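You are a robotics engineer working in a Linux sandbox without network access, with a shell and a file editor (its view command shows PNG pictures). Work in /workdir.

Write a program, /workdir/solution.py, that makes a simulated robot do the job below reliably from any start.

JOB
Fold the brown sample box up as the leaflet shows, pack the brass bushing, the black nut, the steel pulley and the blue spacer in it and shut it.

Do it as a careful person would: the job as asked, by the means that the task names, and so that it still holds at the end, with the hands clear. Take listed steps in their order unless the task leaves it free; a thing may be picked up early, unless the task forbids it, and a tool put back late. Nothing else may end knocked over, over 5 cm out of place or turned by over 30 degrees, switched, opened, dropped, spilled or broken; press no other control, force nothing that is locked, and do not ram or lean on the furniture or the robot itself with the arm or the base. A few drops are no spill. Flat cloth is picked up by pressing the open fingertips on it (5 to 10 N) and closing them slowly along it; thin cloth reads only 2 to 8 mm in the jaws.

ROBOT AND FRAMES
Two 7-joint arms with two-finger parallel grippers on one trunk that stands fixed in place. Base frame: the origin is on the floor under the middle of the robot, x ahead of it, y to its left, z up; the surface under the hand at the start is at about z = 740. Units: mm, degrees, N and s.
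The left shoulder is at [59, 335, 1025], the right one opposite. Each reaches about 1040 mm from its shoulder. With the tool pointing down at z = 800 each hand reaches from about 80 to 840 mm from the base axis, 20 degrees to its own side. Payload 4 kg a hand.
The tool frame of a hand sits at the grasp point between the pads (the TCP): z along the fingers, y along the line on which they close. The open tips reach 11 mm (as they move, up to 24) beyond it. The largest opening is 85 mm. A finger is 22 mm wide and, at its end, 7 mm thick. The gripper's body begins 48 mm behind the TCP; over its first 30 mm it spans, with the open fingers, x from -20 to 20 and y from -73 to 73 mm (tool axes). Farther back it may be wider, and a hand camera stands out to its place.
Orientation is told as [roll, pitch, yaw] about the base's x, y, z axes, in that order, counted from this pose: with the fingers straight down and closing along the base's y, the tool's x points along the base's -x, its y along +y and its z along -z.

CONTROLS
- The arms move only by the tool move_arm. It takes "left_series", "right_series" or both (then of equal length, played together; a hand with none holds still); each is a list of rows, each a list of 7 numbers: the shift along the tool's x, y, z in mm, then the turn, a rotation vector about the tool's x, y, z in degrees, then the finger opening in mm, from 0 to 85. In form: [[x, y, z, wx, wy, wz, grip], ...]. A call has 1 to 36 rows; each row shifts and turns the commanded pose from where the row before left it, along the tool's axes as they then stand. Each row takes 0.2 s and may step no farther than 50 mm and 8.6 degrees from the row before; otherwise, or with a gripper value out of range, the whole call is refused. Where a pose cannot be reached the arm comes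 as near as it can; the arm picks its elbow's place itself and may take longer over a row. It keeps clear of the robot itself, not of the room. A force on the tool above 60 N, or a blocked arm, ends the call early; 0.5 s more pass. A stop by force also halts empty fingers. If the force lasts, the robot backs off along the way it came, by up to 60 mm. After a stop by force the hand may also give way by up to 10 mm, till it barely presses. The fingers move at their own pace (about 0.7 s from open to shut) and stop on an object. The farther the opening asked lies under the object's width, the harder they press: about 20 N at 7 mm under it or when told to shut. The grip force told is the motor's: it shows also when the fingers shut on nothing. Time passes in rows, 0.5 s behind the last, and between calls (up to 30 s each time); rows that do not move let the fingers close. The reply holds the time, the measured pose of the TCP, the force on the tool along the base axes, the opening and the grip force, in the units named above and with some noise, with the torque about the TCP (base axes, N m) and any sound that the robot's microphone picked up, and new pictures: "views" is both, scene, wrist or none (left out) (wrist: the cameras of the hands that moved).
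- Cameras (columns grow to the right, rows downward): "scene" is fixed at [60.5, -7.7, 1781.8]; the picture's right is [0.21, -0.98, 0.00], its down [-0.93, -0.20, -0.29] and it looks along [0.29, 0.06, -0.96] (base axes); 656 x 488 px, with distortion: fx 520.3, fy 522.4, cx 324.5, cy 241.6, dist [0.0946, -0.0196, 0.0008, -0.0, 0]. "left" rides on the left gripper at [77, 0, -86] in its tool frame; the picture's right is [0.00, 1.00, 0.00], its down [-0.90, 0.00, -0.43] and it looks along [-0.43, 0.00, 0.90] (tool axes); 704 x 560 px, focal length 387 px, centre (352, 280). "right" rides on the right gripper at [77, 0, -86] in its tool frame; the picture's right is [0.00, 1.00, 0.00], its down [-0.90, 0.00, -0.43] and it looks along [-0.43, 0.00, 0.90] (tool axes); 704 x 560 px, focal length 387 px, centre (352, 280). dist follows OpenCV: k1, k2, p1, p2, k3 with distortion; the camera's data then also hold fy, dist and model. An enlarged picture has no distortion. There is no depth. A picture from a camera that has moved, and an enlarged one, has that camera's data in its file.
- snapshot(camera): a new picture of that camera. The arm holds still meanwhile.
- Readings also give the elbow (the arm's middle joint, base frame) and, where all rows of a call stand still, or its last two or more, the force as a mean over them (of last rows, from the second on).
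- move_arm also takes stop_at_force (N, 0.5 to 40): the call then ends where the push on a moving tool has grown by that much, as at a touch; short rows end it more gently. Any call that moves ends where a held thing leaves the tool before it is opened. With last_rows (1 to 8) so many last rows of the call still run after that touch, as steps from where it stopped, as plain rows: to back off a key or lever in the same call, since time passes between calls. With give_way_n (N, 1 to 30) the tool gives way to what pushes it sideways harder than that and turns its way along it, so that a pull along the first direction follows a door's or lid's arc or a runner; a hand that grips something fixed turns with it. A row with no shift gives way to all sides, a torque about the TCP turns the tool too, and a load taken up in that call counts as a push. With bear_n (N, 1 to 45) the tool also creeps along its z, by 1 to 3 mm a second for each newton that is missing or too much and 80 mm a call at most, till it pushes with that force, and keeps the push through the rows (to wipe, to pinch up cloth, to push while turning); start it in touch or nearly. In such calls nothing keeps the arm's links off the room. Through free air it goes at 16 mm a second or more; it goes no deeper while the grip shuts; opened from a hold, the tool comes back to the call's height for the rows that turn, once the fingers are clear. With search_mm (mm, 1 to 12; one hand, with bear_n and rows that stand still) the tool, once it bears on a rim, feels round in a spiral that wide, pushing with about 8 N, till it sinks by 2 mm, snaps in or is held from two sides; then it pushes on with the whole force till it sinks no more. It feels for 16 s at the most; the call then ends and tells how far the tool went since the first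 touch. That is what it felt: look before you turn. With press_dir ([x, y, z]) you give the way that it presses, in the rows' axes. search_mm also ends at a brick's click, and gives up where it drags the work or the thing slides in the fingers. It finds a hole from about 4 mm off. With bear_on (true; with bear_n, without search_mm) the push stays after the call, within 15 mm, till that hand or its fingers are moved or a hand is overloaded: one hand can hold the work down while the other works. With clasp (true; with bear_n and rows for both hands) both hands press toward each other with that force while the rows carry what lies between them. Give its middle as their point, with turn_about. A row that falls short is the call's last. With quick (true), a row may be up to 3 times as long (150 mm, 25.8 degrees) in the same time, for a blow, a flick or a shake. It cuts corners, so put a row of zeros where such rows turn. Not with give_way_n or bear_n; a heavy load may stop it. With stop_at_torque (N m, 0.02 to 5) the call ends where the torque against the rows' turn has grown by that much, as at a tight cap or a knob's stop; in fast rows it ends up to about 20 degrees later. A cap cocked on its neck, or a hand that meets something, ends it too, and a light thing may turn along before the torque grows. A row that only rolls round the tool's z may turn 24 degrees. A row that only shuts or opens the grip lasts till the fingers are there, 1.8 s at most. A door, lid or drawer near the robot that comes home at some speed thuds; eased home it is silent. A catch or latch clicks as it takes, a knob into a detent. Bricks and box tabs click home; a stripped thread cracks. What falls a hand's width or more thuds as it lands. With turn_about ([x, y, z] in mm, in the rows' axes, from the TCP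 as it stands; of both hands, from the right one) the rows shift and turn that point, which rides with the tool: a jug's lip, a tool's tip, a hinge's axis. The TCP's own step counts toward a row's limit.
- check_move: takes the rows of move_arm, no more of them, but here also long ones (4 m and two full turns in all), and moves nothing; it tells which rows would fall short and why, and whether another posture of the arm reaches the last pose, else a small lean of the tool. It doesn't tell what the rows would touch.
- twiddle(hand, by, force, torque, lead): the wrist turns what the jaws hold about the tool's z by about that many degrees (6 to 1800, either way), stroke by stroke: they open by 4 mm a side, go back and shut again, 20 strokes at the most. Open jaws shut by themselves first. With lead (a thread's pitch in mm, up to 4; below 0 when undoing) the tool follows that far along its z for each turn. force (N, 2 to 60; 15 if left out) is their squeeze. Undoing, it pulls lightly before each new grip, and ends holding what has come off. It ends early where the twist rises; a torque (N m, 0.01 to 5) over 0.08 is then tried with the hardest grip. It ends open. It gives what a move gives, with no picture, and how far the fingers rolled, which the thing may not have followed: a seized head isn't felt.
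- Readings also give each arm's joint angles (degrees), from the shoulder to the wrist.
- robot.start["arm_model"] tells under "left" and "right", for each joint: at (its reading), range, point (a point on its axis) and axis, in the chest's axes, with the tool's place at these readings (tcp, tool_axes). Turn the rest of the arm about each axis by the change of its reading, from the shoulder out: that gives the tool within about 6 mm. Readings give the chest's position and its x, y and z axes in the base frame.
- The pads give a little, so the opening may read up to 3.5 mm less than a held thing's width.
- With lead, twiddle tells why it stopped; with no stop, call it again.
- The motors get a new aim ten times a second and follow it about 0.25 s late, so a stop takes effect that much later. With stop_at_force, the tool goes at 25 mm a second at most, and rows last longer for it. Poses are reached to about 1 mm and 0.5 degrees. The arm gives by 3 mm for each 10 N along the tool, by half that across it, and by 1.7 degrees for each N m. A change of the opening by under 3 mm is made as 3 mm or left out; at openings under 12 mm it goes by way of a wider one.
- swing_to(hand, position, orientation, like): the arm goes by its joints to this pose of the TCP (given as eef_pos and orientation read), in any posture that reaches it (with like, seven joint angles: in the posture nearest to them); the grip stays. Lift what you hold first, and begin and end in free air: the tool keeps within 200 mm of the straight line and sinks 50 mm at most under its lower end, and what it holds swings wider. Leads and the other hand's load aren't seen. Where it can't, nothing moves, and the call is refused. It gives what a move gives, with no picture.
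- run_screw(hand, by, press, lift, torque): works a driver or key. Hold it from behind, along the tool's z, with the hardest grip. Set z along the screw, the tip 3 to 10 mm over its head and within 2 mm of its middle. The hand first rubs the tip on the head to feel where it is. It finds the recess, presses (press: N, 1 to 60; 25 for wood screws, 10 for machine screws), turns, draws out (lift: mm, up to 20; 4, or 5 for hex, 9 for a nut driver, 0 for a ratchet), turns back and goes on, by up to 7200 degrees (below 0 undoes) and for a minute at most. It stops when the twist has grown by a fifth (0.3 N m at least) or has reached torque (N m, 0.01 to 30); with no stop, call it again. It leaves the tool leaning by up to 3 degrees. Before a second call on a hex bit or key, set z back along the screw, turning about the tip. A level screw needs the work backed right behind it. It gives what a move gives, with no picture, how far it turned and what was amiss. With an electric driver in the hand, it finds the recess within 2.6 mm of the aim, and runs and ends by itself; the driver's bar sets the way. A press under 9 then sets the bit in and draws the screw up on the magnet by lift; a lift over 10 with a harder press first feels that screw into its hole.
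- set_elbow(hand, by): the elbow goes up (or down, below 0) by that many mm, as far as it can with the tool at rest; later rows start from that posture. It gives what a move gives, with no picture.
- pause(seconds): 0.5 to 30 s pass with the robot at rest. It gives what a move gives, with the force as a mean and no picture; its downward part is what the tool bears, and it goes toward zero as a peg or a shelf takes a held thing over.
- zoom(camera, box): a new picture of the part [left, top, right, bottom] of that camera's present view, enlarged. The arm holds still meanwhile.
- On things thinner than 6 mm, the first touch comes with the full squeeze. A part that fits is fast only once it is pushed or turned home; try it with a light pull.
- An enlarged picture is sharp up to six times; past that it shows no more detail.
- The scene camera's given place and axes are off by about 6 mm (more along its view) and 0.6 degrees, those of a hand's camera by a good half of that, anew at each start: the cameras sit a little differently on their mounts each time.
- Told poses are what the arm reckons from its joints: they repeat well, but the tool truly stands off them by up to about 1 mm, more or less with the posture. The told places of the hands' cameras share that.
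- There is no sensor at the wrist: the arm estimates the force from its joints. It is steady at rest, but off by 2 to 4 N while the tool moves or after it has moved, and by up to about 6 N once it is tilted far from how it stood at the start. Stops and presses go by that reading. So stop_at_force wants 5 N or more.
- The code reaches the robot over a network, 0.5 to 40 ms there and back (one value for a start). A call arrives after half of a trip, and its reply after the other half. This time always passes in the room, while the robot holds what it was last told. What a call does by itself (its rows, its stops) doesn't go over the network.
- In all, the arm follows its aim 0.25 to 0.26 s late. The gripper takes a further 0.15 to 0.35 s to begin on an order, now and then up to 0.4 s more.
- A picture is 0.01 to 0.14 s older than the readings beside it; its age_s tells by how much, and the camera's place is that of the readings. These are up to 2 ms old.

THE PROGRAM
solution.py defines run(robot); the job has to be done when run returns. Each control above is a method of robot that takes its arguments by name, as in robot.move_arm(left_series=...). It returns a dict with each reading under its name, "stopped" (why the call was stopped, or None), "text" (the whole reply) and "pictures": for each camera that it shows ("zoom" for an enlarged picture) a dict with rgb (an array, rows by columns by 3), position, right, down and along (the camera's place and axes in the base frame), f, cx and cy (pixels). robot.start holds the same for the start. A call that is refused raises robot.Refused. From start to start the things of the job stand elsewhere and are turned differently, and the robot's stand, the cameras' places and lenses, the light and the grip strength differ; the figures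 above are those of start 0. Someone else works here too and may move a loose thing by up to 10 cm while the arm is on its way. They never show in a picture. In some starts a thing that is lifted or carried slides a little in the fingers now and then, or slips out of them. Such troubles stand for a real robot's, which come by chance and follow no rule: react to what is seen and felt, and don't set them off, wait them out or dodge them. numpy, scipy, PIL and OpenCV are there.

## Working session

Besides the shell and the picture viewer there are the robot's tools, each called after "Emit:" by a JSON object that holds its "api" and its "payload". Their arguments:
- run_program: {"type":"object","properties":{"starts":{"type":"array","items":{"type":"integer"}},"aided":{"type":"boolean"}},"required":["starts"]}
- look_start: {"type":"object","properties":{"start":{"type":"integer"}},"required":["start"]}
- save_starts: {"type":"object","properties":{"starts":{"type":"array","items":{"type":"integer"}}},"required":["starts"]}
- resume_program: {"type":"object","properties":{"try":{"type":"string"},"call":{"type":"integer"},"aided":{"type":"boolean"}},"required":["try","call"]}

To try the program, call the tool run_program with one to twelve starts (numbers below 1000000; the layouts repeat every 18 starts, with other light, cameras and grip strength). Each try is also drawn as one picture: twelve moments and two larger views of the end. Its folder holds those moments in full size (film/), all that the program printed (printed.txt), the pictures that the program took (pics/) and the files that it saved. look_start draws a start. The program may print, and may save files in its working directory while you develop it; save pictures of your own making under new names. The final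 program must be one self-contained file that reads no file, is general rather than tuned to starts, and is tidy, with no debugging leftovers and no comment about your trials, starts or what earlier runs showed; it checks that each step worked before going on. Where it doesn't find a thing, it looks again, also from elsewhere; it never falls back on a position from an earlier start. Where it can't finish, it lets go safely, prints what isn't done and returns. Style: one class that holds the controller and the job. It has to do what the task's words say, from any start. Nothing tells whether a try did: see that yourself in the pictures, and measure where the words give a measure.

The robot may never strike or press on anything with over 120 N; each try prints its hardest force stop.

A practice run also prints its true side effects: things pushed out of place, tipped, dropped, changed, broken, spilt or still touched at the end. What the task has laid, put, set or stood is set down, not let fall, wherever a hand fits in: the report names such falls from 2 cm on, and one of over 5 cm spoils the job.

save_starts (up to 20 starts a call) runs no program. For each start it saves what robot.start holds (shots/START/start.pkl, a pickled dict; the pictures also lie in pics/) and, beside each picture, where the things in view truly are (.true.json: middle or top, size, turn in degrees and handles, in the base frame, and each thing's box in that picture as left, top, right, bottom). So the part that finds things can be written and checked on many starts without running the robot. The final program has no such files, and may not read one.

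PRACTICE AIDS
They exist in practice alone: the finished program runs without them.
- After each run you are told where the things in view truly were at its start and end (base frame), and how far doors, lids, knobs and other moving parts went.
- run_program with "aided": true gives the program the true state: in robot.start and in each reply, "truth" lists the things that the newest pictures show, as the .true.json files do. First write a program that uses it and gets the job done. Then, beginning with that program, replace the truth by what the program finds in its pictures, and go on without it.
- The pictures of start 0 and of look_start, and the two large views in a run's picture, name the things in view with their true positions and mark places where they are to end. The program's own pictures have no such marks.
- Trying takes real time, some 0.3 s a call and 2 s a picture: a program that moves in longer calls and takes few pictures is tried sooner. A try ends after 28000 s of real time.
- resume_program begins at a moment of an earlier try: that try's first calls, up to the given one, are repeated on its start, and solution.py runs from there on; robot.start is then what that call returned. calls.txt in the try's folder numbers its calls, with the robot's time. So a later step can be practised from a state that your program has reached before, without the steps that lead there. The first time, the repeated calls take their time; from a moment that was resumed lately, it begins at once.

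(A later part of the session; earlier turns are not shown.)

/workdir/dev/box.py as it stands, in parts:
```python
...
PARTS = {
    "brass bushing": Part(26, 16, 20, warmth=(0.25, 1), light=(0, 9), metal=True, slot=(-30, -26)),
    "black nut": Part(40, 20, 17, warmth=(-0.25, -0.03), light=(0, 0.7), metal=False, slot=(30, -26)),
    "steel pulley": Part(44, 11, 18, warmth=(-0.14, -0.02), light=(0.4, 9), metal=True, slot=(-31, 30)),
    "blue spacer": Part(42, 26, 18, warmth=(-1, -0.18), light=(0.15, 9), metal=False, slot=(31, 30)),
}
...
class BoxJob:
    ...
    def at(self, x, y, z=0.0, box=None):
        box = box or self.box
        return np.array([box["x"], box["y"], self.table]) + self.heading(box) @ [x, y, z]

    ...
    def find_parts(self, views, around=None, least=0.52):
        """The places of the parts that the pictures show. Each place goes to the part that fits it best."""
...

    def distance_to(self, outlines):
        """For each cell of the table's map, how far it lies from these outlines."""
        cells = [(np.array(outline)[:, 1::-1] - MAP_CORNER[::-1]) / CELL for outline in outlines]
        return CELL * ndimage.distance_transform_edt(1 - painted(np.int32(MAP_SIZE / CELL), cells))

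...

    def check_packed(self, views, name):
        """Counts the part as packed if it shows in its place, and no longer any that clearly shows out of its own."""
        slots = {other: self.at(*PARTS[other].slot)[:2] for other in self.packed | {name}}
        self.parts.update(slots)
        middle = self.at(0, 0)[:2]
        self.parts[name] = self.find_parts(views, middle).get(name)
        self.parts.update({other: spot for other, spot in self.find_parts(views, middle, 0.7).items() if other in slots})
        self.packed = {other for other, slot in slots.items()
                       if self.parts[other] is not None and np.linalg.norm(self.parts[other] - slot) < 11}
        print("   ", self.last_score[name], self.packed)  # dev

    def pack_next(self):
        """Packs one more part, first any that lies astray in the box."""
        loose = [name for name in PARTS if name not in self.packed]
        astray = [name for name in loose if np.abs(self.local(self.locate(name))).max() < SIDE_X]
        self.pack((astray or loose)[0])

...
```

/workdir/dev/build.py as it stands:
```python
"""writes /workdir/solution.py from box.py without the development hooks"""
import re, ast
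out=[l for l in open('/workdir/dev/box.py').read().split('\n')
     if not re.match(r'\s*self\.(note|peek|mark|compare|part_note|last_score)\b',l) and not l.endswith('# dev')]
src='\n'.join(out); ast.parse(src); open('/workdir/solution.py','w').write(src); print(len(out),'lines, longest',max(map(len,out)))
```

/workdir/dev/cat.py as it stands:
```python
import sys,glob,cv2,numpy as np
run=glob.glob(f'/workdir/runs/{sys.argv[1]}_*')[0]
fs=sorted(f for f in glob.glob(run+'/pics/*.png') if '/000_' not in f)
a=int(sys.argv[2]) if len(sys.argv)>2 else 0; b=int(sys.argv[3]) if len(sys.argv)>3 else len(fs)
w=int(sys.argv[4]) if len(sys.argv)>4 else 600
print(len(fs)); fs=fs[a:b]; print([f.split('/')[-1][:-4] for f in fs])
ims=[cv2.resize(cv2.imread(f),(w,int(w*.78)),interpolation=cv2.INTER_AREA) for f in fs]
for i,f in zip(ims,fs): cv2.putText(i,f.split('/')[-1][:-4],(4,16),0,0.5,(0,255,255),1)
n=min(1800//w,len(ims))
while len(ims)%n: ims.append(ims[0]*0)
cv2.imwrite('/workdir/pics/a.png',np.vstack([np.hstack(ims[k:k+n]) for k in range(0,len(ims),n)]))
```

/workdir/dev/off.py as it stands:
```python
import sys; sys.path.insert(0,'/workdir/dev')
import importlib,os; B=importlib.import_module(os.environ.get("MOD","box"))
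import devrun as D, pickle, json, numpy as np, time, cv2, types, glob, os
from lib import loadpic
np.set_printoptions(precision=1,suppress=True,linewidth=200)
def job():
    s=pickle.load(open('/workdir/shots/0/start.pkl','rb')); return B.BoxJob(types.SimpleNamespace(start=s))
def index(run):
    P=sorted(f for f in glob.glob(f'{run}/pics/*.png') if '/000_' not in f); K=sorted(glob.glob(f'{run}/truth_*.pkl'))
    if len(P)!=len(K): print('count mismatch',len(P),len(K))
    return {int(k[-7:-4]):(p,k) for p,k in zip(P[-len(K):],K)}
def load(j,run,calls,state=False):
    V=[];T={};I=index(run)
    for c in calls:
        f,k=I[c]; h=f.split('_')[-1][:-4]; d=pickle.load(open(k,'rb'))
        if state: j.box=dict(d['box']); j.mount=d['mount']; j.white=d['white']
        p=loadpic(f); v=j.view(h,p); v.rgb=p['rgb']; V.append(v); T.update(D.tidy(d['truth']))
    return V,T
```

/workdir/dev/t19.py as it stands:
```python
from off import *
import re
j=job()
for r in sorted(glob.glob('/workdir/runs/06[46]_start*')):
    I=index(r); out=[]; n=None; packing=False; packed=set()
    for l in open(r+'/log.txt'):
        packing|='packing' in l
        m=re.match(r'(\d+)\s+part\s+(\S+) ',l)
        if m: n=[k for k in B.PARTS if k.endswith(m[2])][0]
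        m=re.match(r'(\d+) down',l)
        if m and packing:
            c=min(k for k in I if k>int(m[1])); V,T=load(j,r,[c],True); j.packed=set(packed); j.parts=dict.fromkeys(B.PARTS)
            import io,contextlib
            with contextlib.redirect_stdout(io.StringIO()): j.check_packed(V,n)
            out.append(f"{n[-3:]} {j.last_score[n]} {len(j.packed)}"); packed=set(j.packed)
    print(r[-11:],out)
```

```bash
cd /workdir/dev; python - <<'E'
s=open('box.py').read()
a=s.index('    def check_packed(self'); b=s.index('    def pack_next(self):')
s=s[:a]+'''    def check_packed(self, views, name):
        """Counts the part as packed if it shows in its place, and no longer any that shows out of its own."""
        slots = {other: self.at(*PARTS[other].slot)[:2] for other in self.packed | {name}}
        self.parts.update(slots)
        for other, spot in self.find_parts(views, self.at(0, 0)[:2], 0.7).items():
            if other in slots:
                self.parts[other] = spot
                self.packed.discard(other)
                if np.linalg.norm(spot - slots[other]) < 11:
                    self.packed.add(other)
        print("   ", self.last_score[name], self.packed)  # dev

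'''+s[b:]
open('box.py','w').write(s)
E
python t19.py | tail -5; python build.py; cd ..; python - <<'E'
import ast,re
src=open('solution.py').read(); t=ast.parse(src)
names={n.id for n in ast.walk(t) if isinstance(n,ast.Name) and isinstance(n.ctx,ast.Load)}|{n.attr for n in ast.walk(t) if isinstance(n,ast.Attribute) and isinstance(n.ctx,ast.Load)}
defs={n.name for n in ast.walk(t) if isinstance(n,ast.FunctionDef)}|{n.id for n in ast.walk(t) if isinstance(n,ast.Name) and isinstance(n.ctx,ast.Store)}|{n.attr for n in ast.walk(t) if isinstance(n,ast.Attribute) and isinstance(n.ctx,ast.Store)}|{a.asname or a.name for n in ast.walk(t) if isinstance(n,(ast.Import,ast.ImportFrom)) for a in n.names}
print('unused',defs-names)
for f in ast.walk(t):
    if isinstance(f,ast.FunctionDef):
        st={n.id for n in ast.walk(f) if isinstance(n,ast.Name) and isinstance(n.ctx,ast.Store)}|{a.arg for a in f.args.args}; ld={n.id for n in ast.walk(f) if isinstance(n,ast.Name) and isinstance(n.ctx,ast.Load)}
        if st-ld-{'_'}: print(f.name,st-ld-{'_'})
print(re.findall(r'.*(?:last_score|note\(|peek|truth|open\(|dev).*',src))
E
```

```text
066_start16 ['ing 0.98 1', 'nut 1.07 2', 'ley 1.3 3', 'cer 1.37 4']
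066_start17 ['ing 0.92 0', 'ing 1.02 1', 'nut 0.96 1', 'nut 1.07 2', 'ley 1.38 3', 'cer 1.35 4']
/066_start2 ['ing 1.08 1', 'nut 1.02 2', 'ley 1.21 3', 'cer 1.35 4']
/066_start3 ['ing 1.02 1', 'nut 1.04 2', 'ley 1.41 3', 'cer 1.34 4']
/066_start5 ['ing 1.0 1', 'nut 0.99 2', 'ley 1.34 3', 'cer 1.42 4']
1152 lines, longest 120
unused {'_', '__init__'}
distance_to {'self'}
[]
```

```bash
cd /workdir/dev; sed -i 's/^    def distance_to(self, outlines):/    @staticmethod\n    def distance_to(outlines):/' box.py; python build.py; cp box.py box_v5.py; md5sum ../solution.py
```

```text
1153 lines, longest 120
b9c6e899538e6f0c17fc3a6a095d3a06  ../solution.py
```

Emit:
{"api": "run_program", "payload": {"starts": [38,39,40,41,42,43,44,45,46,47]}}

```text
start 38: the program ran to its end; ended at 1109 s after 462 calls; force stops 0; side effects: none; picture: runs/067_start38/film.png
truly, at the start (base frame, mm): brown sample box middle [401.0, -33.0, 741.0], turned 172.0 degrees; brass bushing middle [296.0, 250.0, 750.0], turned -139.0 degrees; brown sample box inside top [401.0, -34.0, 743.0], turned 172.0 degrees; black nut middle [458.0, 258.0, 748.0], turned -18.0 degrees; steel pulley middle [514.0, -327.0, 749.0], turned 147.0 degrees; blue spacer middle [470.0, -452.0, 749.0], turned -40.0 degrees; leaflet middle [656.0, 48.0, 873.0], turned -89.0 degrees; brown sample box inner wall middle [423.0, 121.0, 741.0], turned to 0.0 degrees (shut 90.0, open 0.0); brown sample box wall top middle [419.0, 94.0, 741.0], turned to -0.0 degrees (shut 90.0, open 0.0); brown sample box left front ear middle [520.0, 54.0, 741.0], turned to -0.0 degrees (shut 90.0, open 0.0); brown sample box front wall middle [415.0, 67.0, 741.0], turned to -0.0 degrees (shut 90.0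, open 0.0); brown sample box left lid wing middle [469.0, -243.0, 741.0], turned to 0.0 degrees (shut 90.0, open 0.0); brown sample box lid flap middle [362.0, -317.0, 741.0], turned to 0.0 degrees (shut 90.0, open 0.0); brown sample box lid middle [375.0, -227.0, 741.0], turned to 0.0 degrees (shut 90.0, open 0.0); brown sample box left back ear middle [492.0, -146.0, 741.0], turned to 0.0 degrees (shut 90.0, open 0.0); brown sample box right front ear middle [311.0, 83.0, 741.0], turned to -0.0 degrees (shut 90.0, open 0.0)
truly, at the end (base frame, mm): brown sample box middle [358.0, 41.0, 741.0], turned -180.0 degrees; brass bushing middle [326.0, 66.0, 753.0], turned -137.0 degrees; brown sample box inside top [358.0, 39.0, 743.0], turned -180.0 degrees; black nut middle [385.0, 66.0, 751.0], turned -15.0 degrees; steel pulley middle [328.0, 9.0, 752.0], turned 146.0 degrees; blue spacer middle [470.0, -452.0, 749.0], turned -40.0 degrees; brown sample box lid flap middle [358.0, -163.0, 889.0], turned to 81.0 degrees (shut 90.0, open 0.0); brown sample box right lid wing middle [282.0, -113.0, 839.0], turned to 93.8 degrees (shut 90.0, open 0.0); brown sample box lid middle [358.0, -123.0, 824.0], turned to -0.1 degrees (shut 90.0, open 0.0); brown sample box wall top middle [357.0, 114.0, 790.0], turned to 87.8 degrees (shut 90.0, open 0.0); brown sample box left lid wing middle [433.0, -112.0, 839.0], turned to 95.5 degrees (shut 90.0, open 0.0); brown sample box right front ear middle [305.0, 114.0, 765.0], turned to 89.6 degrees (shut 90.0, open 0.0); brown sample box front wall middle [357.0, 118.0, 766.0], turned to 89.4 degrees (shut 90.0, open 0.0); brown sample box inner wall middle [357.0, 110.0, 766.0], turned to 91.4 degrees (shut 90.0, open 0.0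); brown sample box left front ear middle [409.0, 114.0, 765.0], turned to 89.6 degrees (shut 90.0, open 0.0); brown sample box right side middle [276.0, 40.0, 766.0], turned to 90.2 degrees (shut 90.0, open 0.0)
truly, parts that move: brown sample box inner wall turns from 90 (shut) to 0 (open) degrees: 0 at the start, -0.7 to 100.4 on the way, 91.4 at the end; brown sample box wall top turns from 90 (shut) to 0 (open) degrees: -0 at the start, -0 to 98.4 on the way, 87.8 at the end; brown sample box left front ear turns from 90 (shut) to 0 (open) degrees: -0 at the start, -75.9 to 158.1 on the way, 89.6 at the end; brown sample box front wall turns from 90 (shut) to 0 (open) degrees: -0 at the start, -0.1 to 90.6 on the way, 89.4 at the end; brown sample box left lid wing turns from 90 (shut) to 0 (open) degrees: 0 at the start, 0 to 162.9 on the way, 95.5 at the end; brown sample box lid flap turns from 90 (shut) to 0 (open) degrees: 0 at the start, 0 to 139.5 on the way, 81 at the end; brown sample box lid turns from 90 (shut) to 0 (open) degrees: 0 at the start, -0.1 to 1.5 on the way, -0.1 at the end; brown sample box left back ear turns from 90 (shut) to 0 (open) degrees: 0 at the start, -75.9 to 158.2 on the way, 91.8 at the end
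Interrupted while packing part 3: it has moved
Stopped: the steel pulley was not found. Not done: packing part 3, packing part 4, shutting the lid.

start 39: the program ran to its end; ended at 1127 s after 493 calls; force stops 0; side effects: none; picture: runs/067_start39/film.png
truly, at the start (base frame, mm): brown sample box middle [385.0, 141.0, 741.0], turned 5.0 degrees; brass bushing middle [518.0, 502.0, 750.0], turned -176.0 degrees; brown sample box inside top [385.0, 143.0, 743.0], turned 5.0 degrees; black nut middle [575.0, 376.0, 748.0], turned -138.0 degrees; steel pulley middle [382.0, -255.0, 749.0], turned 53.0 degrees; blue spacer middle [620.0, 88.0, 749.0], turned -141.0 degrees; brown sample box inner wall middle [397.0, -14.0, 741.0], turned to 0.0 degrees (shut 90.0, open 0.0); brown sample box wall top middle [395.0, 13.0, 741.0], turned to -0.0 degrees (shut 90.0, open 0.0); brown sample box right front ear middle [498.0, 47.0, 741.0], turned to -0.0 degrees (shut 90.0, open 0.0); brown sample box front wall middle [393.0, 40.0, 741.0], turned to -0.0 degrees (shut 90.0, open 0.0); brown sample box left front ear middle [288.0, 30.0, 741.0], turned to -0.0 degrees (shut 90.0, open 0.0); brown sample box right side middle [490.0, 149.0, 741.0], turned to -0.0 degrees (shut 90.0, open 0.0); brown sample box left side middle [280.0, 132.0, 741.0], turned to -0.0 degrees (shut 90.0, open 0.0); brown sample box lid flap middle [362.0, 427.0, 741.0], turned to 0.0 degrees (shut 90.0, open 0.0); brown sample box right lid wing middle [464.0, 347.0, 741.0], turned to 0.0 degrees (shut 90.0, open 0.0); brown sample box lid middle [369.0, 336.0, 741.0], turned to 0.0 degrees (shut 90.0, open 0.0)
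truly, at the end (base frame, mm): brown sample box wall top middle [447.0, -106.0, 790.0], turned to 87.6 degrees (shut 90.0, open 0.0); brown sample box lid flap middle [447.0, -98.0, 773.0], turned to 88.2 degrees (shut 90.0, open 0.0); brown sample box front wall middle [447.0, -109.0, 766.0], turned to 89.4 degrees (shut 90.0, open 0.0); brown sample box inner wall middle [447.0, -102.0, 766.0], turned to 91.6 degrees (shut 90.0, open 0.0); brown sample box lid middle [448.0, -26.0, 791.0], turned to 91.2 degrees (shut 90.0, open 0.0); brown sample box left lid wing middle [372.0, -28.0, 773.0], turned to 92.1 degrees (shut 90.0, open 0.0); brown sample box left side middle [367.0, -31.0, 766.0], turned to 90.4 degrees (shut 90.0, open 0.0); brown sample box right lid wing middle [524.0, -30.0, 773.0], turned to 94.6 degrees (shut 90.0, open 0.0); brown sample box right side middle [530.0, -34.0, 766.0], turned to 90.2 degrees (shut 90.0, open 0.0); brown sample box back wall middle [450.0, 45.0, 766.0], turned to 87.4 degrees (shut 90.0, open 0.0); blue hose plug middle [408.0, -499.0, 748.0], turned -180.0 degrees; black hose plug middle [364.0, -499.0, 748.0], turned -180.0 degrees; green hose plug middle [452.0, -499.0, 748.0], turned -180.0 degrees; red hose plug middle [320.0, -499.0, 748.0], turned -180.0 degrees
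truly, parts that move: brown sample box inner wall turns from 90 (shut) to 0 (open) degrees: 0 at the start, -0.8 to 100.4 on the way, 91.6 at the end; brown sample box wall top turns from 90 (shut) to 0 (open) degrees: -0 at the start, -0.2 to 98.5 on the way, 87.6 at the end; brown sample box right front ear turns from 90 (shut) to 0 (open) degrees: -0 at the start, -74.9 to 156.3 on the way, 89.6 at the end; brown sample box front wall turns from 90 (shut) to 0 (open) degrees: -0 at the start, -0 to 90.7 on the way, 89.4 at the end; brown sample box left front ear turns from 90 (shut) to 0 (open) degrees: -0 at the start, -76.9 to 159 on the way, 89.6 at the end; brown sample box right side turns from 90 (shut) to 0 (open) degrees: -0 at the start, -0 to 159.7 on the way, 90.2 at the end; brown sample box left side turns from 90 (shut) to 0 (open) degrees: -0 at the start, -0 to 160.3 on the way, 90.4 at the end; brown sample box lid flap turns from 90 (shut) to 0 (open) degrees: 0 at the start, 0 to 142.2 on the way, 88.2 at the end
The box is folded, packed and shut.

start 40: the program ran to its end; ended at 1088 s after 447 calls; force stops 0; side effects: none; picture: runs/067_start40/film.png
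truly, at the start (base frame, mm): brown sample box middle [392.0, 86.0, 741.0], turned -158.0 degrees; brass bushing middle [513.0, 325.0, 750.0], turned -24.0 degrees; brown sample box inside top [392.0, 85.0, 743.0], turned -158.0 degrees; black nut middle [653.0, 337.0, 748.0], turned -118.0 degrees; blue spacer middle [578.0, -343.0, 749.0], turned -118.0 degrees; brown sample box lid flap middle [500.0, -180.0, 741.0], turned to 0.0 degrees (shut 90.0, open 0.0); brown sample box left front ear middle [451.0, 221.0, 741.0], turned to -0.0 degrees (shut 90.0, open 0.0); brown sample box lid middle [466.0, -96.0, 741.0], turned to 0.0 degrees (shut 90.0, open 0.0); brown sample box left lid wing middle [555.0, -63.0, 741.0], turned to 0.0 degrees (shut 90.0, open 0.0); brown sample box right lid wing middle [378.0, -134.0, 741.0], turned to 0.0 degrees (shut 90.0, open 0.0); brown sample box left side middle [490.0, 126.0, 741.0], turned to -0.0 degrees (shut 90.0, open 0.0); brown sample box wall top middle [343.0, 205.0, 741.0], turned to -0.0 degrees (shut 90.0, open 0.0); brown sample box inner wall middle [333.0, 230.0, 741.0], turned to 0.0 degrees (shut 90.0, open 0.0); brown sample box front wall middle [354.0, 180.0, 741.0], turned to -0.0 degrees (shut 90.0, open 0.0); brown sample box back wall middle [430.0, -7.0, 741.0], turned to -0.0 degrees (shut 90.0, open 0.0); leaflet middle [710.0, 13.0, 873.0], turned -94.0 degrees
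truly, at the end (base frame, mm): brown sample box wall top middle [412.0, 97.0, 790.0], turned to 88.4 degrees (shut 90.0, open 0.0); brown sample box lid flap middle [412.0, 89.0, 773.0], turned to 88.0 degrees (shut 90.0, open 0.0); brown sample box front wall middle [412.0, 100.0, 766.0], turned to 89.4 degrees (shut 90.0, open 0.0); brown sample box lid middle [416.0, 17.0, 791.0], turned to 91.5 degrees (shut 90.0, open 0.0); brown sample box right lid wing middle [339.0, 16.0, 773.0], turned to 91.7 degrees (shut 90.0, open 0.0); brown sample box right side middle [334.0, 20.0, 766.0], turned to 90.3 degrees (shut 90.0, open 0.0); brown sample box left lid wing middle [491.0, 24.0, 773.0], turned to 94.4 degrees (shut 90.0, open 0.0); brown sample box left side middle [497.0, 28.0, 766.0], turned to 90.2 degrees (shut 90.0, open 0.0); brown sample box back wall middle [419.0, -54.0, 766.0], turned to 87.4 degrees (shut 90.0, open 0.0); blue hose plug middle [358.0, -549.0, 748.0], turned 180.0 degrees; green hose plug middle [402.0, -549.0, 748.0], turned 180.0 degrees; black hose plug middle [314.0, -549.0, 748.0], turned 180.0 degrees; leaflet middle [710.0, 13.0, 873.0], turned -94.0 degrees; red hose plug middle [270.0, -549.0, 748.0], turned 180.0 degrees
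truly, parts that move: brown sample box lid flap turns from 90 (shut) to 0 (open) degrees: 0 at the start, 0 to 140.7 on the way, 88 at the end; brown sample box left front ear turns from 90 (shut) to 0 (open) degrees: -0 at the start, -74.9 to 156.3 on the way, 89.6 at the end; brown sample box lid turns from 90 (shut) to 0 (open) degrees: 0 at the start, -0.3 to 92.1 on the way, 91.5 at the end; brown sample box left lid wing turns from 90 (shut) to 0 (open) degrees: 0 at the start, 0 to 160.4 on the way, 94.4 at the end; brown sample box right lid wing turns from 90 (shut) to 0 (open) degrees: 0 at the start, 0 to 155.9 on the way, 91.7 at the end; brown sample box left side turns from 90 (shut) to 0 (open) degrees: -0 at the start, -0 to 159.7 on the way, 90.2 at the end; brown sample box wall top turns from 90 (shut) to 0 (open) degrees: -0 at the start, -0 to 98.5 on the way, 88.4 at the end; brown sample box inner wall turns from 90 (shut) to 0 (open) degrees: 0 at the start, -0.7 to 97.5 on the way, 90.8 at the end
The box is folded, packed and shut.

start 41: the program ran to its end; ended at 1252 s after 553 calls; force stops 0; side effects: none; picture: runs/067_start41/film.png
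truly, at the start (base frame, mm): brown sample box middle [501.0, 57.0, 741.0], turned -144.0 degrees; brass bushing middle [489.0, 419.0, 750.0], turned 67.0 degrees; brown sample box inside top [502.0, 55.0, 743.0], turned -144.0 degrees; black nut middle [563.0, 343.0, 748.0], turned -149.0 degrees; steel pulley middle [558.0, -265.0, 749.0], turned -56.0 degrees; blue spacer middle [637.0, -320.0, 749.0], turned 120.0 degrees; brown sample box right lid wing middle [542.0, -160.0, 741.0], turned to 0.0 degrees (shut 90.0, open 0.0); brown sample box right back ear middle [475.0, -86.0, 741.0], turned to 0.0 degrees (shut 90.0, open 0.0); brown sample box lid middle [617.0, -101.0, 741.0], turned to 0.0 degrees (shut 90.0, open 0.0); brown sample box left front ear middle [525.0, 202.0, 741.0], turned to -0.0 degrees (shut 90.0, open 0.0); brown sample box back wall middle [560.0, -24.0, 741.0], turned to -0.0 degrees (shut 90.0, open 0.0); brown sample box wall top middle [424.0, 160.0, 741.0], turned to -0.0 degrees (shut 90.0, open 0.0); brown sample box lid flap middle [671.0, -174.0, 741.0], turned to 0.0 degrees (shut 90.0, open 0.0); brown sample box inner wall middle [408.0, 182.0, 741.0], turned to 0.0 degrees (shut 90.0, open 0.0); brown sample box front wall middle [441.0, 138.0, 741.0], turned to -0.0 degrees (shut 90.0, open 0.0); brown sample box left side middle [586.0, 120.0, 741.0], turned to -0.0 degrees (shut 90.0, open 0.0)
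truly, at the end (base frame, mm): brown sample box wall top middle [474.0, 113.0, 790.0], turned to 87.8 degrees (shut 90.0, open 0.0); brown sample box lid flap middle [474.0, 105.0, 774.0], turned to 88.5 degrees (shut 90.0, open 0.0); brown sample box front wall middle [473.0, 116.0, 766.0], turned to 89.4 degrees (shut 90.0, open 0.0); brown sample box lid middle [478.0, 32.0, 792.0], turned to 90.9 degrees (shut 90.0, open 0.0); brown sample box right lid wing middle [401.0, 32.0, 773.0], turned to 92.3 degrees (shut 90.0, open 0.0); brown sample box right side middle [396.0, 35.0, 766.0], turned to 90.4 degrees (shut 90.0, open 0.0); brown sample box left lid wing middle [553.0, 40.0, 773.0], turned to 94.4 degrees (shut 90.0, open 0.0); brown sample box left side middle [559.0, 44.0, 766.0], turned to 90.3 degrees (shut 90.0, open 0.0); brown sample box back wall middle [481.0, -38.0, 766.0], turned to 87.4 degrees (shut 90.0, open 0.0); leaflet middle [798.0, 193.0, 873.0], turned -74.0 degrees; red hose plug middle [420.0, -549.0, 748.0], turned -180.0 degrees; black hose plug middle [464.0, -549.0, 748.0], turned -180.0 degrees; blue hose plug middle [508.0, -549.0, 748.0], turned -180.0 degrees; green hose plug middle [552.0, -549.0, 748.0], turned -180.0 degrees
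truly, parts that move: brown sample box right lid wing turns from 90 (shut) to 0 (open) degrees: 0 at the start, -0.1 to 157 on the way, 92.3 at the end; brown sample box right back ear turns from 90 (shut) to 0 (open) degrees: 0 at the start, -75 to 168 on the way, 91.2 at the end; brown sample box lid turns from 90 (shut) to 0 (open) degrees: 0 at the start, -0.2 to 92.2 on the way, 90.9 at the end; brown sample box left front ear turns from 90 (shut) to 0 (open) degrees: -0 at the start, -74.6 to 156.4 on the way, 89.6 at the end; brown sample box back wall turns from 90 (shut) to 0 (open) degrees: -0 at the start, -0.1 to 91 on the way, 87.4 at the end; brown sample box wall top turns from 90 (shut) to 0 (open) degrees: -0 at the start, -0 to 98.1 on the way, 87.8 at the end; brown sample box lid flap turns from 90 (shut) to 0 (open) degrees: 0 at the start, 0 to 142.4 on the way, 88.5 at the end; brown sample box inner wall turns from 90 (shut) to 0 (open) degrees: 0 at the start, -0.8 to 100.2 on the way, 91.4 at the end
The box is folded, packed and shut.

start 42: the program ran to its end; ended at 1256 s after 532 calls; force stops 0; side effects: none; picture: runs/067_start42/film.png
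truly, at the start (base frame, mm): brown sample box middle [369.0, 32.0, 741.0], turned 159.0 degrees; brown sample box inside top [369.0, 31.0, 743.0], turned 159.0 degrees; black nut middle [504.0, 312.0, 748.0], turned -43.0 degrees; steel pulley middle [564.0, -94.0, 749.0], turned 99.0 degrees; blue spacer middle [462.0, -271.0, 749.0], turned 175.0 degrees; brown sample box left back ear middle [431.0, -99.0, 741.0], turned to 0.0 degrees (shut 90.0, open 0.0); brown sample box left side middle [468.0, -6.0, 741.0], turned to -0.0 degrees (shut 90.0, open 0.0); brown sample box inner wall middle [425.0, 177.0, 741.0], turned to 0.0 degrees (shut 90.0, open 0.0); brown sample box back wall middle [333.0, -62.0, 741.0], turned to -0.0 degrees (shut 90.0, open 0.0); brown sample box left lid wing middle [386.0, -188.0, 741.0], turned to 0.0 degrees (shut 90.0, open 0.0); brown sample box wall top middle [416.0, 152.0, 741.0], turned to -0.0 degrees (shut 90.0, open 0.0); brown sample box lid middle [298.0, -151.0, 741.0], turned to 0.0 degrees (shut 90.0, open 0.0); brown sample box left front ear middle [505.0, 90.0, 741.0], turned to -0.0 degrees (shut 90.0, open 0.0); brown sample box front wall middle [406.0, 126.0, 741.0], turned to -0.0 degrees (shut 90.0, open 0.0); leaflet middle [734.0, 22.0, 873.0], turned -89.0 degrees; brown sample box right front ear middle [308.0, 166.0, 741.0], turned to -0.0 degrees (shut 90.0, open 0.0)
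truly, at the end (base frame, mm): brown sample box wall top middle [439.0, 110.0, 790.0], turned to 86.8 degrees (shut 90.0, open 0.0); brown sample box lid flap middle [438.0, 101.0, 775.0], turned to 88.5 degrees (shut 90.0, open 0.0); brown sample box front wall middle [439.0, 113.0, 766.0], turned to 89.4 degrees (shut 90.0, open 0.0); brown sample box inner wall middle [439.0, 106.0, 766.0], turned to 92.3 degrees (shut 90.0, open 0.0); brown sample box lid middle [433.0, 29.0, 792.0], turned to 90.8 degrees (shut 90.0, open 0.0); brown sample box right lid wing middle [357.0, 38.0, 774.0], turned to 92.8 degrees (shut 90.0, open 0.0); brown sample box right side middle [352.0, 42.0, 766.0], turned to 90.2 degrees (shut 90.0, open 0.0); brown sample box left lid wing middle [509.0, 27.0, 774.0], turned to 94.0 degrees (shut 90.0, open 0.0); brown sample box left side middle [515.0, 30.0, 766.0], turned to 90.0 degrees (shut 90.0, open 0.0); brown sample box back wall middle [428.0, -41.0, 766.0], turned to 87.3 degrees (shut 90.0, open 0.0); leaflet middle [734.0, 22.0, 873.0], turned -89.0 degrees
truly, parts that move: brown sample box left back ear turns from 90 (shut) to 0 (open) degrees: 0 at the start, -74.5 to 164.4 on the way, 90.9 at the end; brown sample box left side turns from 90 (shut) to 0 (open) degrees: -0 at the start, -0 to 159.6 on the way, 90 at the end; brown sample box inner wall turns from 90 (shut) to 0 (open) degrees: 0 at the start, -0.6 to 99.7 on the way, 92.3 at the end; brown sample box back wall turns from 90 (shut) to 0 (open) degrees: -0 at the start, -0.1 to 91 on the way, 87.3 at the end; brown sample box left lid wing turns from 90 (shut) to 0 (open) degrees: 0 at the start, 0 to 159.7 on the way, 94 at the end; brown sample box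 wall top turns from 90 (shut) to 0 (open) degrees: -0 at the start, -0 to 98.4 on the way, 86.8 at the end; brown sample box lid turns from 90 (shut) to 0 (open) degrees: 0 at the start, -0.1 to 91.9 on the way, 90.8 at the end; brown sample box left front ear turns from 90 (shut) to 0 (open) degrees: -0 at the start, -74.6 to 154.9 on the way, 89.6 at the end
The box is folded, packed and shut.

start 43: the program ran to its end; ended at 1146 s after 502 calls; force stops 0; side effects: none; picture: runs/067_start43/film.png
truly, at the start (base frame, mm): brown sample box middle [492.0, 53.0, 741.0], turned 176.0 degrees; brass bushing middle [339.0, 261.0, 750.0], turned -23.0 degrees; brown sample box inside top [492.0, 52.0, 743.0], turned 176.0 degrees; black nut middle [549.0, 292.0, 748.0], turned 130.0 degrees; steel pulley middle [474.0, -336.0, 749.0], turned 35.0 degrees; blue spacer middle [635.0, -339.0, 749.0], turned 59.0 degrees; brown sample box lid flap middle [470.0, -233.0, 741.0], turned to 0.0 degrees (shut 90.0, open 0.0); brown sample box lid middle [477.0, -142.0, 741.0], turned to 0.0 degrees (shut 90.0, open 0.0); brown sample box left lid wing middle [572.0, -153.0, 741.0], turned to 0.0 degrees (shut 90.0, open 0.0); brown sample box right lid wing middle [382.0, -138.0, 741.0], turned to 0.0 degrees (shut 90.0, open 0.0); brown sample box back wall middle [484.0, -47.0, 741.0], turned to -0.0 degrees (shut 90.0, open 0.0); brown sample box left back ear middle [590.0, -55.0, 741.0], turned to 0.0 degrees (shut 90.0, open 0.0); brown sample box inner wall middle [504.0, 208.0, 741.0], turned to 0.0 degrees (shut 90.0, open 0.0); brown sample box right back ear middle [379.0, -38.0, 741.0], turned to 0.0 degrees (shut 90.0, open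 0.0); brown sample box wall top middle [502.0, 181.0, 741.0], turned to -0.0 degrees (shut 90.0, open 0.0); brown sample box front wall middle [500.0, 154.0, 741.0], turned to -0.0 degrees (shut 90.0, open 0.0)
truly, at the end (base frame, mm): brown sample box wall top middle [430.0, 107.0, 790.0], turned to 87.4 degrees (shut 90.0, open 0.0); brown sample box lid flap middle [430.0, 99.0, 773.0], turned to 88.1 degrees (shut 90.0, open 0.0); brown sample box front wall middle [430.0, 111.0, 766.0], turned to 89.4 degrees (shut 90.0, open 0.0); brown sample box inner wall middle [430.0, 104.0, 766.0], turned to 91.8 degrees (shut 90.0, open 0.0); brown sample box lid middle [432.0, 27.0, 791.0], turned to 91.3 degrees (shut 90.0, open 0.0); brown sample box right lid wing middle [355.0, 28.0, 773.0], turned to 91.9 degrees (shut 90.0, open 0.0); brown sample box right side middle [350.0, 32.0, 766.0], turned to 90.2 degrees (shut 90.0, open 0.0); brown sample box left lid wing middle [507.0, 32.0, 773.0], turned to 94.3 degrees (shut 90.0, open 0.0); brown sample box left side middle [513.0, 36.0, 766.0], turned to 90.1 degrees (shut 90.0, open 0.0); brown sample box back wall middle [433.0, -44.0, 766.0], turned to 87.3 degrees (shut 90.0, open 0.0); leaflet middle [754.0, 33.0, 873.0], turned -78.0 degrees
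truly, parts that move: brown sample box lid flap turns from 90 (shut) to 0 (open) degrees: 0 at the start, 0 to 141 on the way, 88.1 at the end; brown sample box lid turns from 90 (shut) to 0 (open) degrees: 0 at the start, -0.2 to 92.2 on the way, 91.3 at the end; brown sample box left lid wing turns from 90 (shut) to 0 (open) degrees: 0 at the start, 0 to 160.3 on the way, 94.3 at the end; brown sample box right lid wing turns from 90 (shut) to 0 (open) degrees: 0 at the start, 0 to 156.1 on the way, 91.9 at the end; brown sample box back wall turns from 90 (shut) to 0 (open) degrees: -0 at the start, -0.1 to 91.1 on the way, 87.3 at the end; brown sample box left back ear turns from 90 (shut) to 0 (open) degrees: 0 at the start, -74.8 to 157.9 on the way, 90.1 at the end; brown sample box inner wall turns from 90 (shut) to 0 (open) degrees: 0 at the start, -0.7 to 101.4 on the way, 91.8 at the end; brown sample box right back ear turns from 90 (shut) to 0 (open) degrees: 0 at the start, -75 to 162.5 on the way, 90.4 at the end
The box is folded, packed and shut.

start 44: the program ran to its end; ended at 1084 s after 448 calls; force stops 0; side effects: none; picture: runs/067_start44/film.png
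truly, at the start (base frame, mm): brown sample box middle [383.0, -41.0, 741.0], turned 168.0 degrees; brass bushing middle [578.0, 299.0, 750.0], turned 125.0 degrees; brown sample box inside top [383.0, -43.0, 743.0], turned 168.0 degrees; black nut middle [385.0, 273.0, 748.0], turned -70.0 degrees; steel pulley middle [467.0, -482.0, 749.0], turned 36.0 degrees; blue spacer middle [349.0, -436.0, 749.0], turned -111.0 degrees; brown sample box wall top middle [410.0, 84.0, 741.0], turned to -0.0 degrees (shut 90.0, open 0.0); brown sample box inner wall middle [416.0, 111.0, 741.0], turned to 0.0 degrees (shut 90.0, open 0.0); brown sample box front wall middle [404.0, 58.0, 741.0], turned to -0.0 degrees (shut 90.0, open 0.0); brown sample box left front ear middle [508.0, 37.0, 741.0], turned to -0.0 degrees (shut 90.0, open 0.0); brown sample box left lid wing middle [435.0, -256.0, 741.0], turned to 0.0 degrees (shut 90.0, open 0.0); brown sample box left side middle [487.0, -63.0, 741.0], turned to -0.0 degrees (shut 90.0, open 0.0); brown sample box right front ear middle [301.0, 81.0, 741.0], turned to -0.0 degrees (shut 90.0, open 0.0); brown sample box left back ear middle [466.0, -161.0, 741.0], turned to 0.0 degrees (shut 90.0, open 0.0); brown sample box lid middle [343.0, -233.0, 741.0], turned to 0.0 degrees (shut 90.0, open 0.0); brown sample box lid flap middle [324.0, -322.0, 741.0], turned to 0.0 degrees (shut 90.0, open 0.0)
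truly, at the end (base frame, mm): brown sample box wall top middle [410.0, 119.0, 790.0], turned to 86.9 degrees (shut 90.0, open 0.0); brown sample box lid flap middle [410.0, 111.0, 775.0], turned to 88.7 degrees (shut 90.0, open 0.0); brown sample box front wall middle [410.0, 122.0, 766.0], turned to 89.4 degrees (shut 90.0, open 0.0); brown sample box inner wall middle [410.0, 115.0, 766.0], turned to 92.2 degrees (shut 90.0, open 0.0); brown sample box lid middle [411.0, 38.0, 792.0], turned to 90.6 degrees (shut 90.0, open 0.0); brown sample box right lid wing middle [335.0, 41.0, 774.0], turned to 92.3 degrees (shut 90.0, open 0.0); brown sample box right side middle [330.0, 44.0, 766.0], turned to 90.4 degrees (shut 90.0, open 0.0); brown sample box left lid wing middle [487.0, 43.0, 774.0], turned to 93.8 degrees (shut 90.0, open 0.0); brown sample box left side middle [493.0, 47.0, 766.0], turned to 90.3 degrees (shut 90.0, open 0.0); brown sample box back wall middle [413.0, -32.0, 766.0], turned to 87.3 degrees (shut 90.0, open 0.0)
truly, parts that move: brown sample box wall top turns from 90 (shut) to 0 (open) degrees: -0 at the start, -0.1 to 98.5 on the way, 86.9 at the end; brown sample box inner wall turns from 90 (shut) to 0 (open) degrees: 0 at the start, -0.6 to 101.1 on the way, 92.2 at the end; brown sample box front wall turns from 90 (shut) to 0 (open) degrees: -0 at the start, -0.1 to 90.7 on the way, 89.4 at the end; brown sample box left front ear turns from 90 (shut) to 0 (open) degrees: -0 at the start, -75.3 to 156 on the way, 89.6 at the end; brown sample box left lid wing turns from 90 (shut) to 0 (open) degrees: 0 at the start, 0 to 159.3 on the way, 93.8 at the end; brown sample box left side turns from 90 (shut) to 0 (open) degrees: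 -0 at the start, -0 to 159.8 on the way, 90.3 at the end; brown sample box right front ear turns from 90 (shut) to 0 (open) degrees: -0 at the start, -75.4 to 160.1 on the way, 89.6 at the end; brown sample box left back ear turns from 90 (shut) to 0 (open) degrees: 0 at the start, -75.2 to 161.6 on the way, 90.7 at the end
The box is folded, packed and shut.

start 45: the program ran to its end; ended at 1200 s after 509 calls; force stops 0; side effects: none; picture: runs/067_start45/film.png
truly, at the start (base frame, mm): brown sample box middle [495.0, 18.0, 741.0], turned 49.0 degrees; brass bushing middle [448.0, 400.0, 750.0], turned -80.0 degrees; brown sample box inside top [494.0, 19.0, 743.0], turned 49.0 degrees; black nut middle [613.0, 204.0, 748.0], turned 17.0 degrees; steel pulley middle [462.0, -340.0, 749.0], turned 170.0 degrees; blue spacer middle [394.0, -164.0, 749.0], turned 41.0 degrees; brown sample box right lid wing middle [407.0, 221.0, 741.0], turned to 0.0 degrees (shut 90.0, open 0.0); brown sample box right back ear middle [489.0, 164.0, 741.0], turned to 0.0 degrees (shut 90.0, open 0.0); brown sample box lid middle [347.0, 147.0, 741.0], turned to -0.0 degrees (shut 90.0, open 0.0); brown sample box back wall middle [419.0, 84.0, 741.0], turned to -0.0 degrees (shut 90.0, open 0.0); brown sample box lid flap middle [278.0, 207.0, 741.0], turned to 0.0 degrees (shut 90.0, open 0.0); brown sample box right side middle [564.0, 98.0, 741.0], turned to -0.0 degrees (shut 90.0, open 0.0); brown sample box left front ear middle [503.0, -129.0, 741.0], turned to -0.0 degrees (shut 90.0, open 0.0); brown sample box left side middle [426.0, -62.0, 741.0], turned to 0.0 degrees (shut 90.0, open 0.0); brown sample box left lid wing middle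 [282.0, 77.0, 741.0], turned to 0.0 degrees (shut 90.0, open 0.0); brown sample box left back ear middle [350.0, 4.0, 741.0], turned to 0.0 degrees (shut 90.0, open 0.0)
truly, at the end (base frame, mm): brown sample box wall top middle [489.0, -105.0, 790.0], turned to 87.5 degrees (shut 90.0, open 0.0); brown sample box lid flap middle [489.0, -97.0, 774.0], turned to 88.4 degrees (shut 90.0, open 0.0); brown sample box front wall middle [489.0, -108.0, 766.0], turned to 89.4 degrees (shut 90.0, open 0.0); brown sample box inner wall middle [489.0, -101.0, 766.0], turned to 91.7 degrees (shut 90.0, open 0.0); brown sample box lid middle [489.0, -24.0, 792.0], turned to 90.9 degrees (shut 90.0, open 0.0); brown sample box left lid wing middle [412.0, -28.0, 773.0], turned to 91.6 degrees (shut 90.0, open 0.0); brown sample box left side middle [407.0, -32.0, 766.0], turned to 90.2 degrees (shut 90.0, open 0.0); brown sample box right lid wing middle [565.0, -28.0, 774.0], turned to 94.2 degrees (shut 90.0, open 0.0); brown sample box right side middle [570.0, -31.0, 766.0], turned to 90.1 degrees (shut 90.0, open 0.0); brown sample box back wall middle [489.0, 46.0, 766.0], turned to 87.3 degrees (shut 90.0, open 0.0); leaflet middle [825.0, 181.0, 873.0], turned -96.0 degrees
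truly, parts that move: brown sample box right lid wing turns from 90 (shut) to 0 (open) degrees: 0 at the start, 0 to 160.1 on the way, 94.2 at the end; brown sample box right back ear turns from 90 (shut) to 0 (open) degrees: 0 at the start, -74 to 157.7 on the way, 90.7 at the end; brown sample box lid turns from 90 (shut) to 0 (open) degrees: -0 at the start, -0.2 to 91.4 on the way, 90.9 at the end; brown sample box back wall turns from 90 (shut) to 0 (open) degrees: -0 at the start, -0.1 to 91.3 on the way, 87.3 at the end; brown sample box lid flap turns from 90 (shut) to 0 (open) degrees: 0 at the start, 0 to 140.2 on the way, 88.4 at the end; brown sample box right side turns from 90 (shut) to 0 (open) degrees: -0 at the start, -0 to 159.5 on the way, 90.1 at the end; brown sample box left front ear turns from 90 (shut) to 0 (open) degrees: -0 at the start, -75.4 to 158.7 on the way, 89.6 at the end; brown sample box left side turns from 90 (shut) to 0 (open) degrees: 0 at the start, 0 to 159.9 on the way, 90.2 at the end
The box is folded, packed and shut.

start 46: the program ran to its end; ended at 1178 s after 513 calls; force stops 0; side effects: none; picture: runs/067_start46/film.png
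truly, at the start (base frame, mm): brown sample box middle [541.0, 52.0, 741.0], turned -173.0 degrees; brass bushing middle [525.0, 303.0, 750.0], turned -129.0 degrees; brown sample box inside top [542.0, 50.0, 743.0], turned -173.0 degrees; black nut middle [615.0, 303.0, 748.0], turned -13.0 degrees; steel pulley middle [457.0, -292.0, 749.0], turned 93.0 degrees; blue spacer middle [495.0, -367.0, 749.0], turned -20.0 degrees; brown sample box right lid wing middle [472.0, -158.0, 741.0], turned to 0.0 degrees (shut 90.0, open 0.0); brown sample box lid middle [567.0, -143.0, 741.0], turned to 0.0 degrees (shut 90.0, open 0.0); brown sample box lid flap middle [578.0, -233.0, 741.0], turned to 0.0 degrees (shut 90.0, open 0.0); brown sample box inner wall middle [522.0, 206.0, 741.0], turned to 0.0 degrees (shut 90.0, open 0.0); brown sample box wall top middle [525.0, 179.0, 741.0], turned to -0.0 degrees (shut 90.0, open 0.0); brown sample box right back ear middle [450.0, -61.0, 741.0], turned to 0.0 degrees (shut 90.0, open 0.0); brown sample box back wall middle [554.0, -48.0, 741.0], turned to -0.0 degrees (shut 90.0, open 0.0); brown sample box front wall middle [529.0, 152.0, 741.0], turned to -0.0 degrees (shut 90.0, open 0.0); brown sample box left lid wing middle [661.0, -134.0, 741.0], turned to 0.0 degrees (shut 90.0, open 0.0); brown sample box left front ear middle [633.0, 167.0, 741.0], turned to -0.0 degrees (shut 90.0, open 0.0)
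truly, at the end (base frame, mm): brown sample box wall top middle [471.0, 104.0, 790.0], turned to 86.4 degrees (shut 90.0, open 0.0); brown sample box lid flap middle [471.0, 96.0, 773.0], turned to 88.3 degrees (shut 90.0, open 0.0); brown sample box front wall middle [471.0, 107.0, 766.0], turned to 89.4 degrees (shut 90.0, open 0.0); brown sample box inner wall middle [471.0, 100.0, 766.0], turned to 92.7 degrees (shut 90.0, open 0.0); brown sample box lid middle [473.0, 23.0, 791.0], turned to 91.1 degrees (shut 90.0, open 0.0); brown sample box right lid wing middle [397.0, 24.0, 773.0], turned to 93.1 degrees (shut 90.0, open 0.0); brown sample box right side middle [392.0, 28.0, 766.0], turned to 90.2 degrees (shut 90.0, open 0.0); brown sample box left lid wing middle [549.0, 29.0, 773.0], turned to 94.2 degrees (shut 90.0, open 0.0); brown sample box left side middle [554.0, 33.0, 766.0], turned to 90.1 degrees (shut 90.0, open 0.0); brown sample box back wall middle [475.0, -47.0, 766.0], turned to 87.4 degrees (shut 90.0, open 0.0); leaflet middle [771.0, 45.0, 873.0], turned -87.0 degrees; black hose plug middle [414.0, -599.0, 748.0], turned 180.0 degrees; blue hose plug middle [458.0, -599.0, 748.0], turned 180.0 degrees
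truly, parts that move: brown sample box right lid wing turns from 90 (shut) to 0 (open) degrees: 0 at the start, 0 to 158.3 on the way, 93.1 at the end; brown sample box lid turns from 90 (shut) to 0 (open) degrees: 0 at the start, -0.1 to 91.7 on the way, 91.1 at the end; brown sample box lid flap turns from 90 (shut) to 0 (open) degrees: 0 at the start, 0 to 138.8 on the way, 88.3 at the end; brown sample box inner wall turns from 90 (shut) to 0 (open) degrees: 0 at the start, -0.9 to 101 on the way, 92.7 at the end; brown sample box wall top turns from 90 (shut) to 0 (open) degrees: -0 at the start, -0 to 97.1 on the way, 86.4 at the end; brown sample box right back ear turns from 90 (shut) to 0 (open) degrees: 0 at the start, -75.7 to 162.8 on the way, 91.5 at the end; brown sample box back wall turns from 90 (shut) to 0 (open) degrees: -0 at the start, -0.1 to 91.2 on the way, 87.4 at the end; brown sample box front wall turns from 90 (shut) to 0 (open) degrees: -0 at the start, -0 to 90.6 on the way, 89.4 at the end
The box is folded, packed and shut.

start 47: the program ran to its end; ended at 1100 s after 468 calls; force stops 0; side effects: none; picture: runs/067_start47/film.png
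truly, at the start (base frame, mm): brown sample box middle [490.0, 133.0, 741.0], turned 161.0 degrees; brass bushing middle [351.0, 317.0, 750.0], turned -76.0 degrees; brown sample box inside top [489.0, 131.0, 743.0], turned 161.0 degrees; black nut middle [551.0, 366.0, 748.0], turned -69.0 degrees; steel pulley middle [437.0, -312.0, 749.0], turned -179.0 degrees; blue spacer middle [579.0, -280.0, 749.0], turned 100.0 degrees; brown sample box left lid wing middle [517.0, -86.0, 741.0], turned to 0.0 degrees (shut 90.0, open 0.0); brown sample box lid flap middle [399.0, -139.0, 741.0], turned to 0.0 degrees (shut 90.0, open 0.0); brown sample box right front ear middle [422.0, 264.0, 741.0], turned to -0.0 degrees (shut 90.0, open 0.0); brown sample box lid middle [428.0, -53.0, 741.0], turned to 0.0 degrees (shut 90.0, open 0.0); brown sample box inner wall middle [539.0, 280.0, 741.0], turned to 0.0 degrees (shut 90.0, open 0.0); brown sample box wall top middle [531.0, 255.0, 741.0], turned to -0.0 degrees (shut 90.0, open 0.0); brown sample box front wall middle [522.0, 229.0, 741.0], turned to -0.0 degrees (shut 90.0, open 0.0); brown sample box left back ear middle [558.0, 5.0, 741.0], turned to 0.0 degrees (shut 90.0, open 0.0); brown sample box right side middle [390.0, 167.0, 741.0], turned to -0.0 degrees (shut 90.0, open 0.0); brown sample box back wall middle [458.0, 37.0, 741.0], turned to -0.0 degrees (shut 90.0, open 0.0)
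truly, at the end (base frame, mm): brown sample box inside top [459.0, 28.0, 743.0], turned -180.0 degrees; brown sample box wall top middle [459.0, 104.0, 790.0], turned to 87.4 degrees (shut 90.0, open 0.0); brown sample box lid flap middle [459.0, 95.0, 772.0], turned to 87.7 degrees (shut 90.0, open 0.0); brown sample box front wall middle [459.0, 107.0, 766.0], turned to 89.4 degrees (shut 90.0, open 0.0); brown sample box inner wall middle [459.0, 100.0, 766.0], turned to 91.8 degrees (shut 90.0, open 0.0); brown sample box lid middle [459.0, 23.0, 790.0], turned to 91.9 degrees (shut 90.0, open 0.0); brown sample box right lid wing middle [383.0, 26.0, 772.0], turned to 91.8 degrees (shut 90.0, open 0.0); brown sample box right side middle [378.0, 30.0, 766.0], turned to 90.2 degrees (shut 90.0, open 0.0); brown sample box left lid wing middle [535.0, 26.0, 772.0], turned to 94.1 degrees (shut 90.0, open 0.0); brown sample box left side middle [541.0, 30.0, 766.0], turned to 90.2 degrees (shut 90.0, open 0.0); brown sample box back wall middle [459.0, -48.0, 766.0], turned to 87.4 degrees (shut 90.0, open 0.0); black hose plug middle [414.0, -549.0, 748.0], turned 180.0 degrees; red hose plug middle [370.0, -549.0, 748.0], turned 180.0 degrees; blue hose plug middle [458.0, -549.0, 748.0], turned 180.0 degrees; leaflet middle [771.0, 89.0, 873.0], turned -83.0 degrees; green hose plug middle [502.0, -549.0, 748.0], turned 180.0 degrees
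truly, parts that move: brown sample box left lid wing turns from 90 (shut) to 0 (open) degrees: 0 at the start, 0 to 159.9 on the way, 94.1 at the end; brown sample box lid flap turns from 90 (shut) to 0 (open) degrees: 0 at the start, 0 to 142.5 on the way, 87.7 at the end; brown sample box right front ear turns from 90 (shut) to 0 (open) degrees: -0 at the start, -75.9 to 159.1 on the way, 89.6 at the end; brown sample box lid turns from 90 (shut) to 0 (open) degrees: 0 at the start, -0.1 to 92.4 on the way, 91.9 at the end; brown sample box inner wall turns from 90 (shut) to 0 (open) degrees: 0 at the start, -0.9 to 101.3 on the way, 91.8 at the end; brown sample box wall top turns from 90 (shut) to 0 (open) degrees: -0 at the start, -0 to 98.5 on the way, 87.4 at the end; brown sample box front wall turns from 90 (shut) to 0 (open) degrees: -0 at the start, -0 to 90.7 on the way, 89.4 at the end; brown sample box left back ear turns from 90 (shut) to 0 (open) degrees: 0 at the start, -75.4 to 160.7 on the way, 90.8 at the end
The box is folded, packed and shut.
```

```bash
cd /workdir; ls runs/067_start38/pics | grep png | tail -22 | tr '\n' ' '; n=$(ls runs/067_start38/pics/*.png | grep -v /000_ | wc -l); python dev/cat.py 067_start38 2>/dev/null >/dev/null; sed -i "s#glob.glob(f'/workdir/runs/{sys.argv\[1\]}_\*')\[0\]#glob.glob(f'/workdir/runs/{sys.argv[1]}*')[0]#" dev/cat.py; python dev/cat.py 067_start38 $((n-14)) $((n-5)) 600
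```

```text
426_right.png 432_left.png 435_left.png 436_right.png 440_right.png 442_right.png 453_left.png 459_right.png 462_left.png 463_right.png 467_right.png 469_right.png 476_left.png 477_right.png 482_left.png 483_right.png 489_left.png 490_right.png 499_left.png 500_right.png 505_left.png 506_right.png 82
['462_left', '463_right', '467_right', '469_right', '476_left', '477_right', '482_left', '483_right', '489_left']
```

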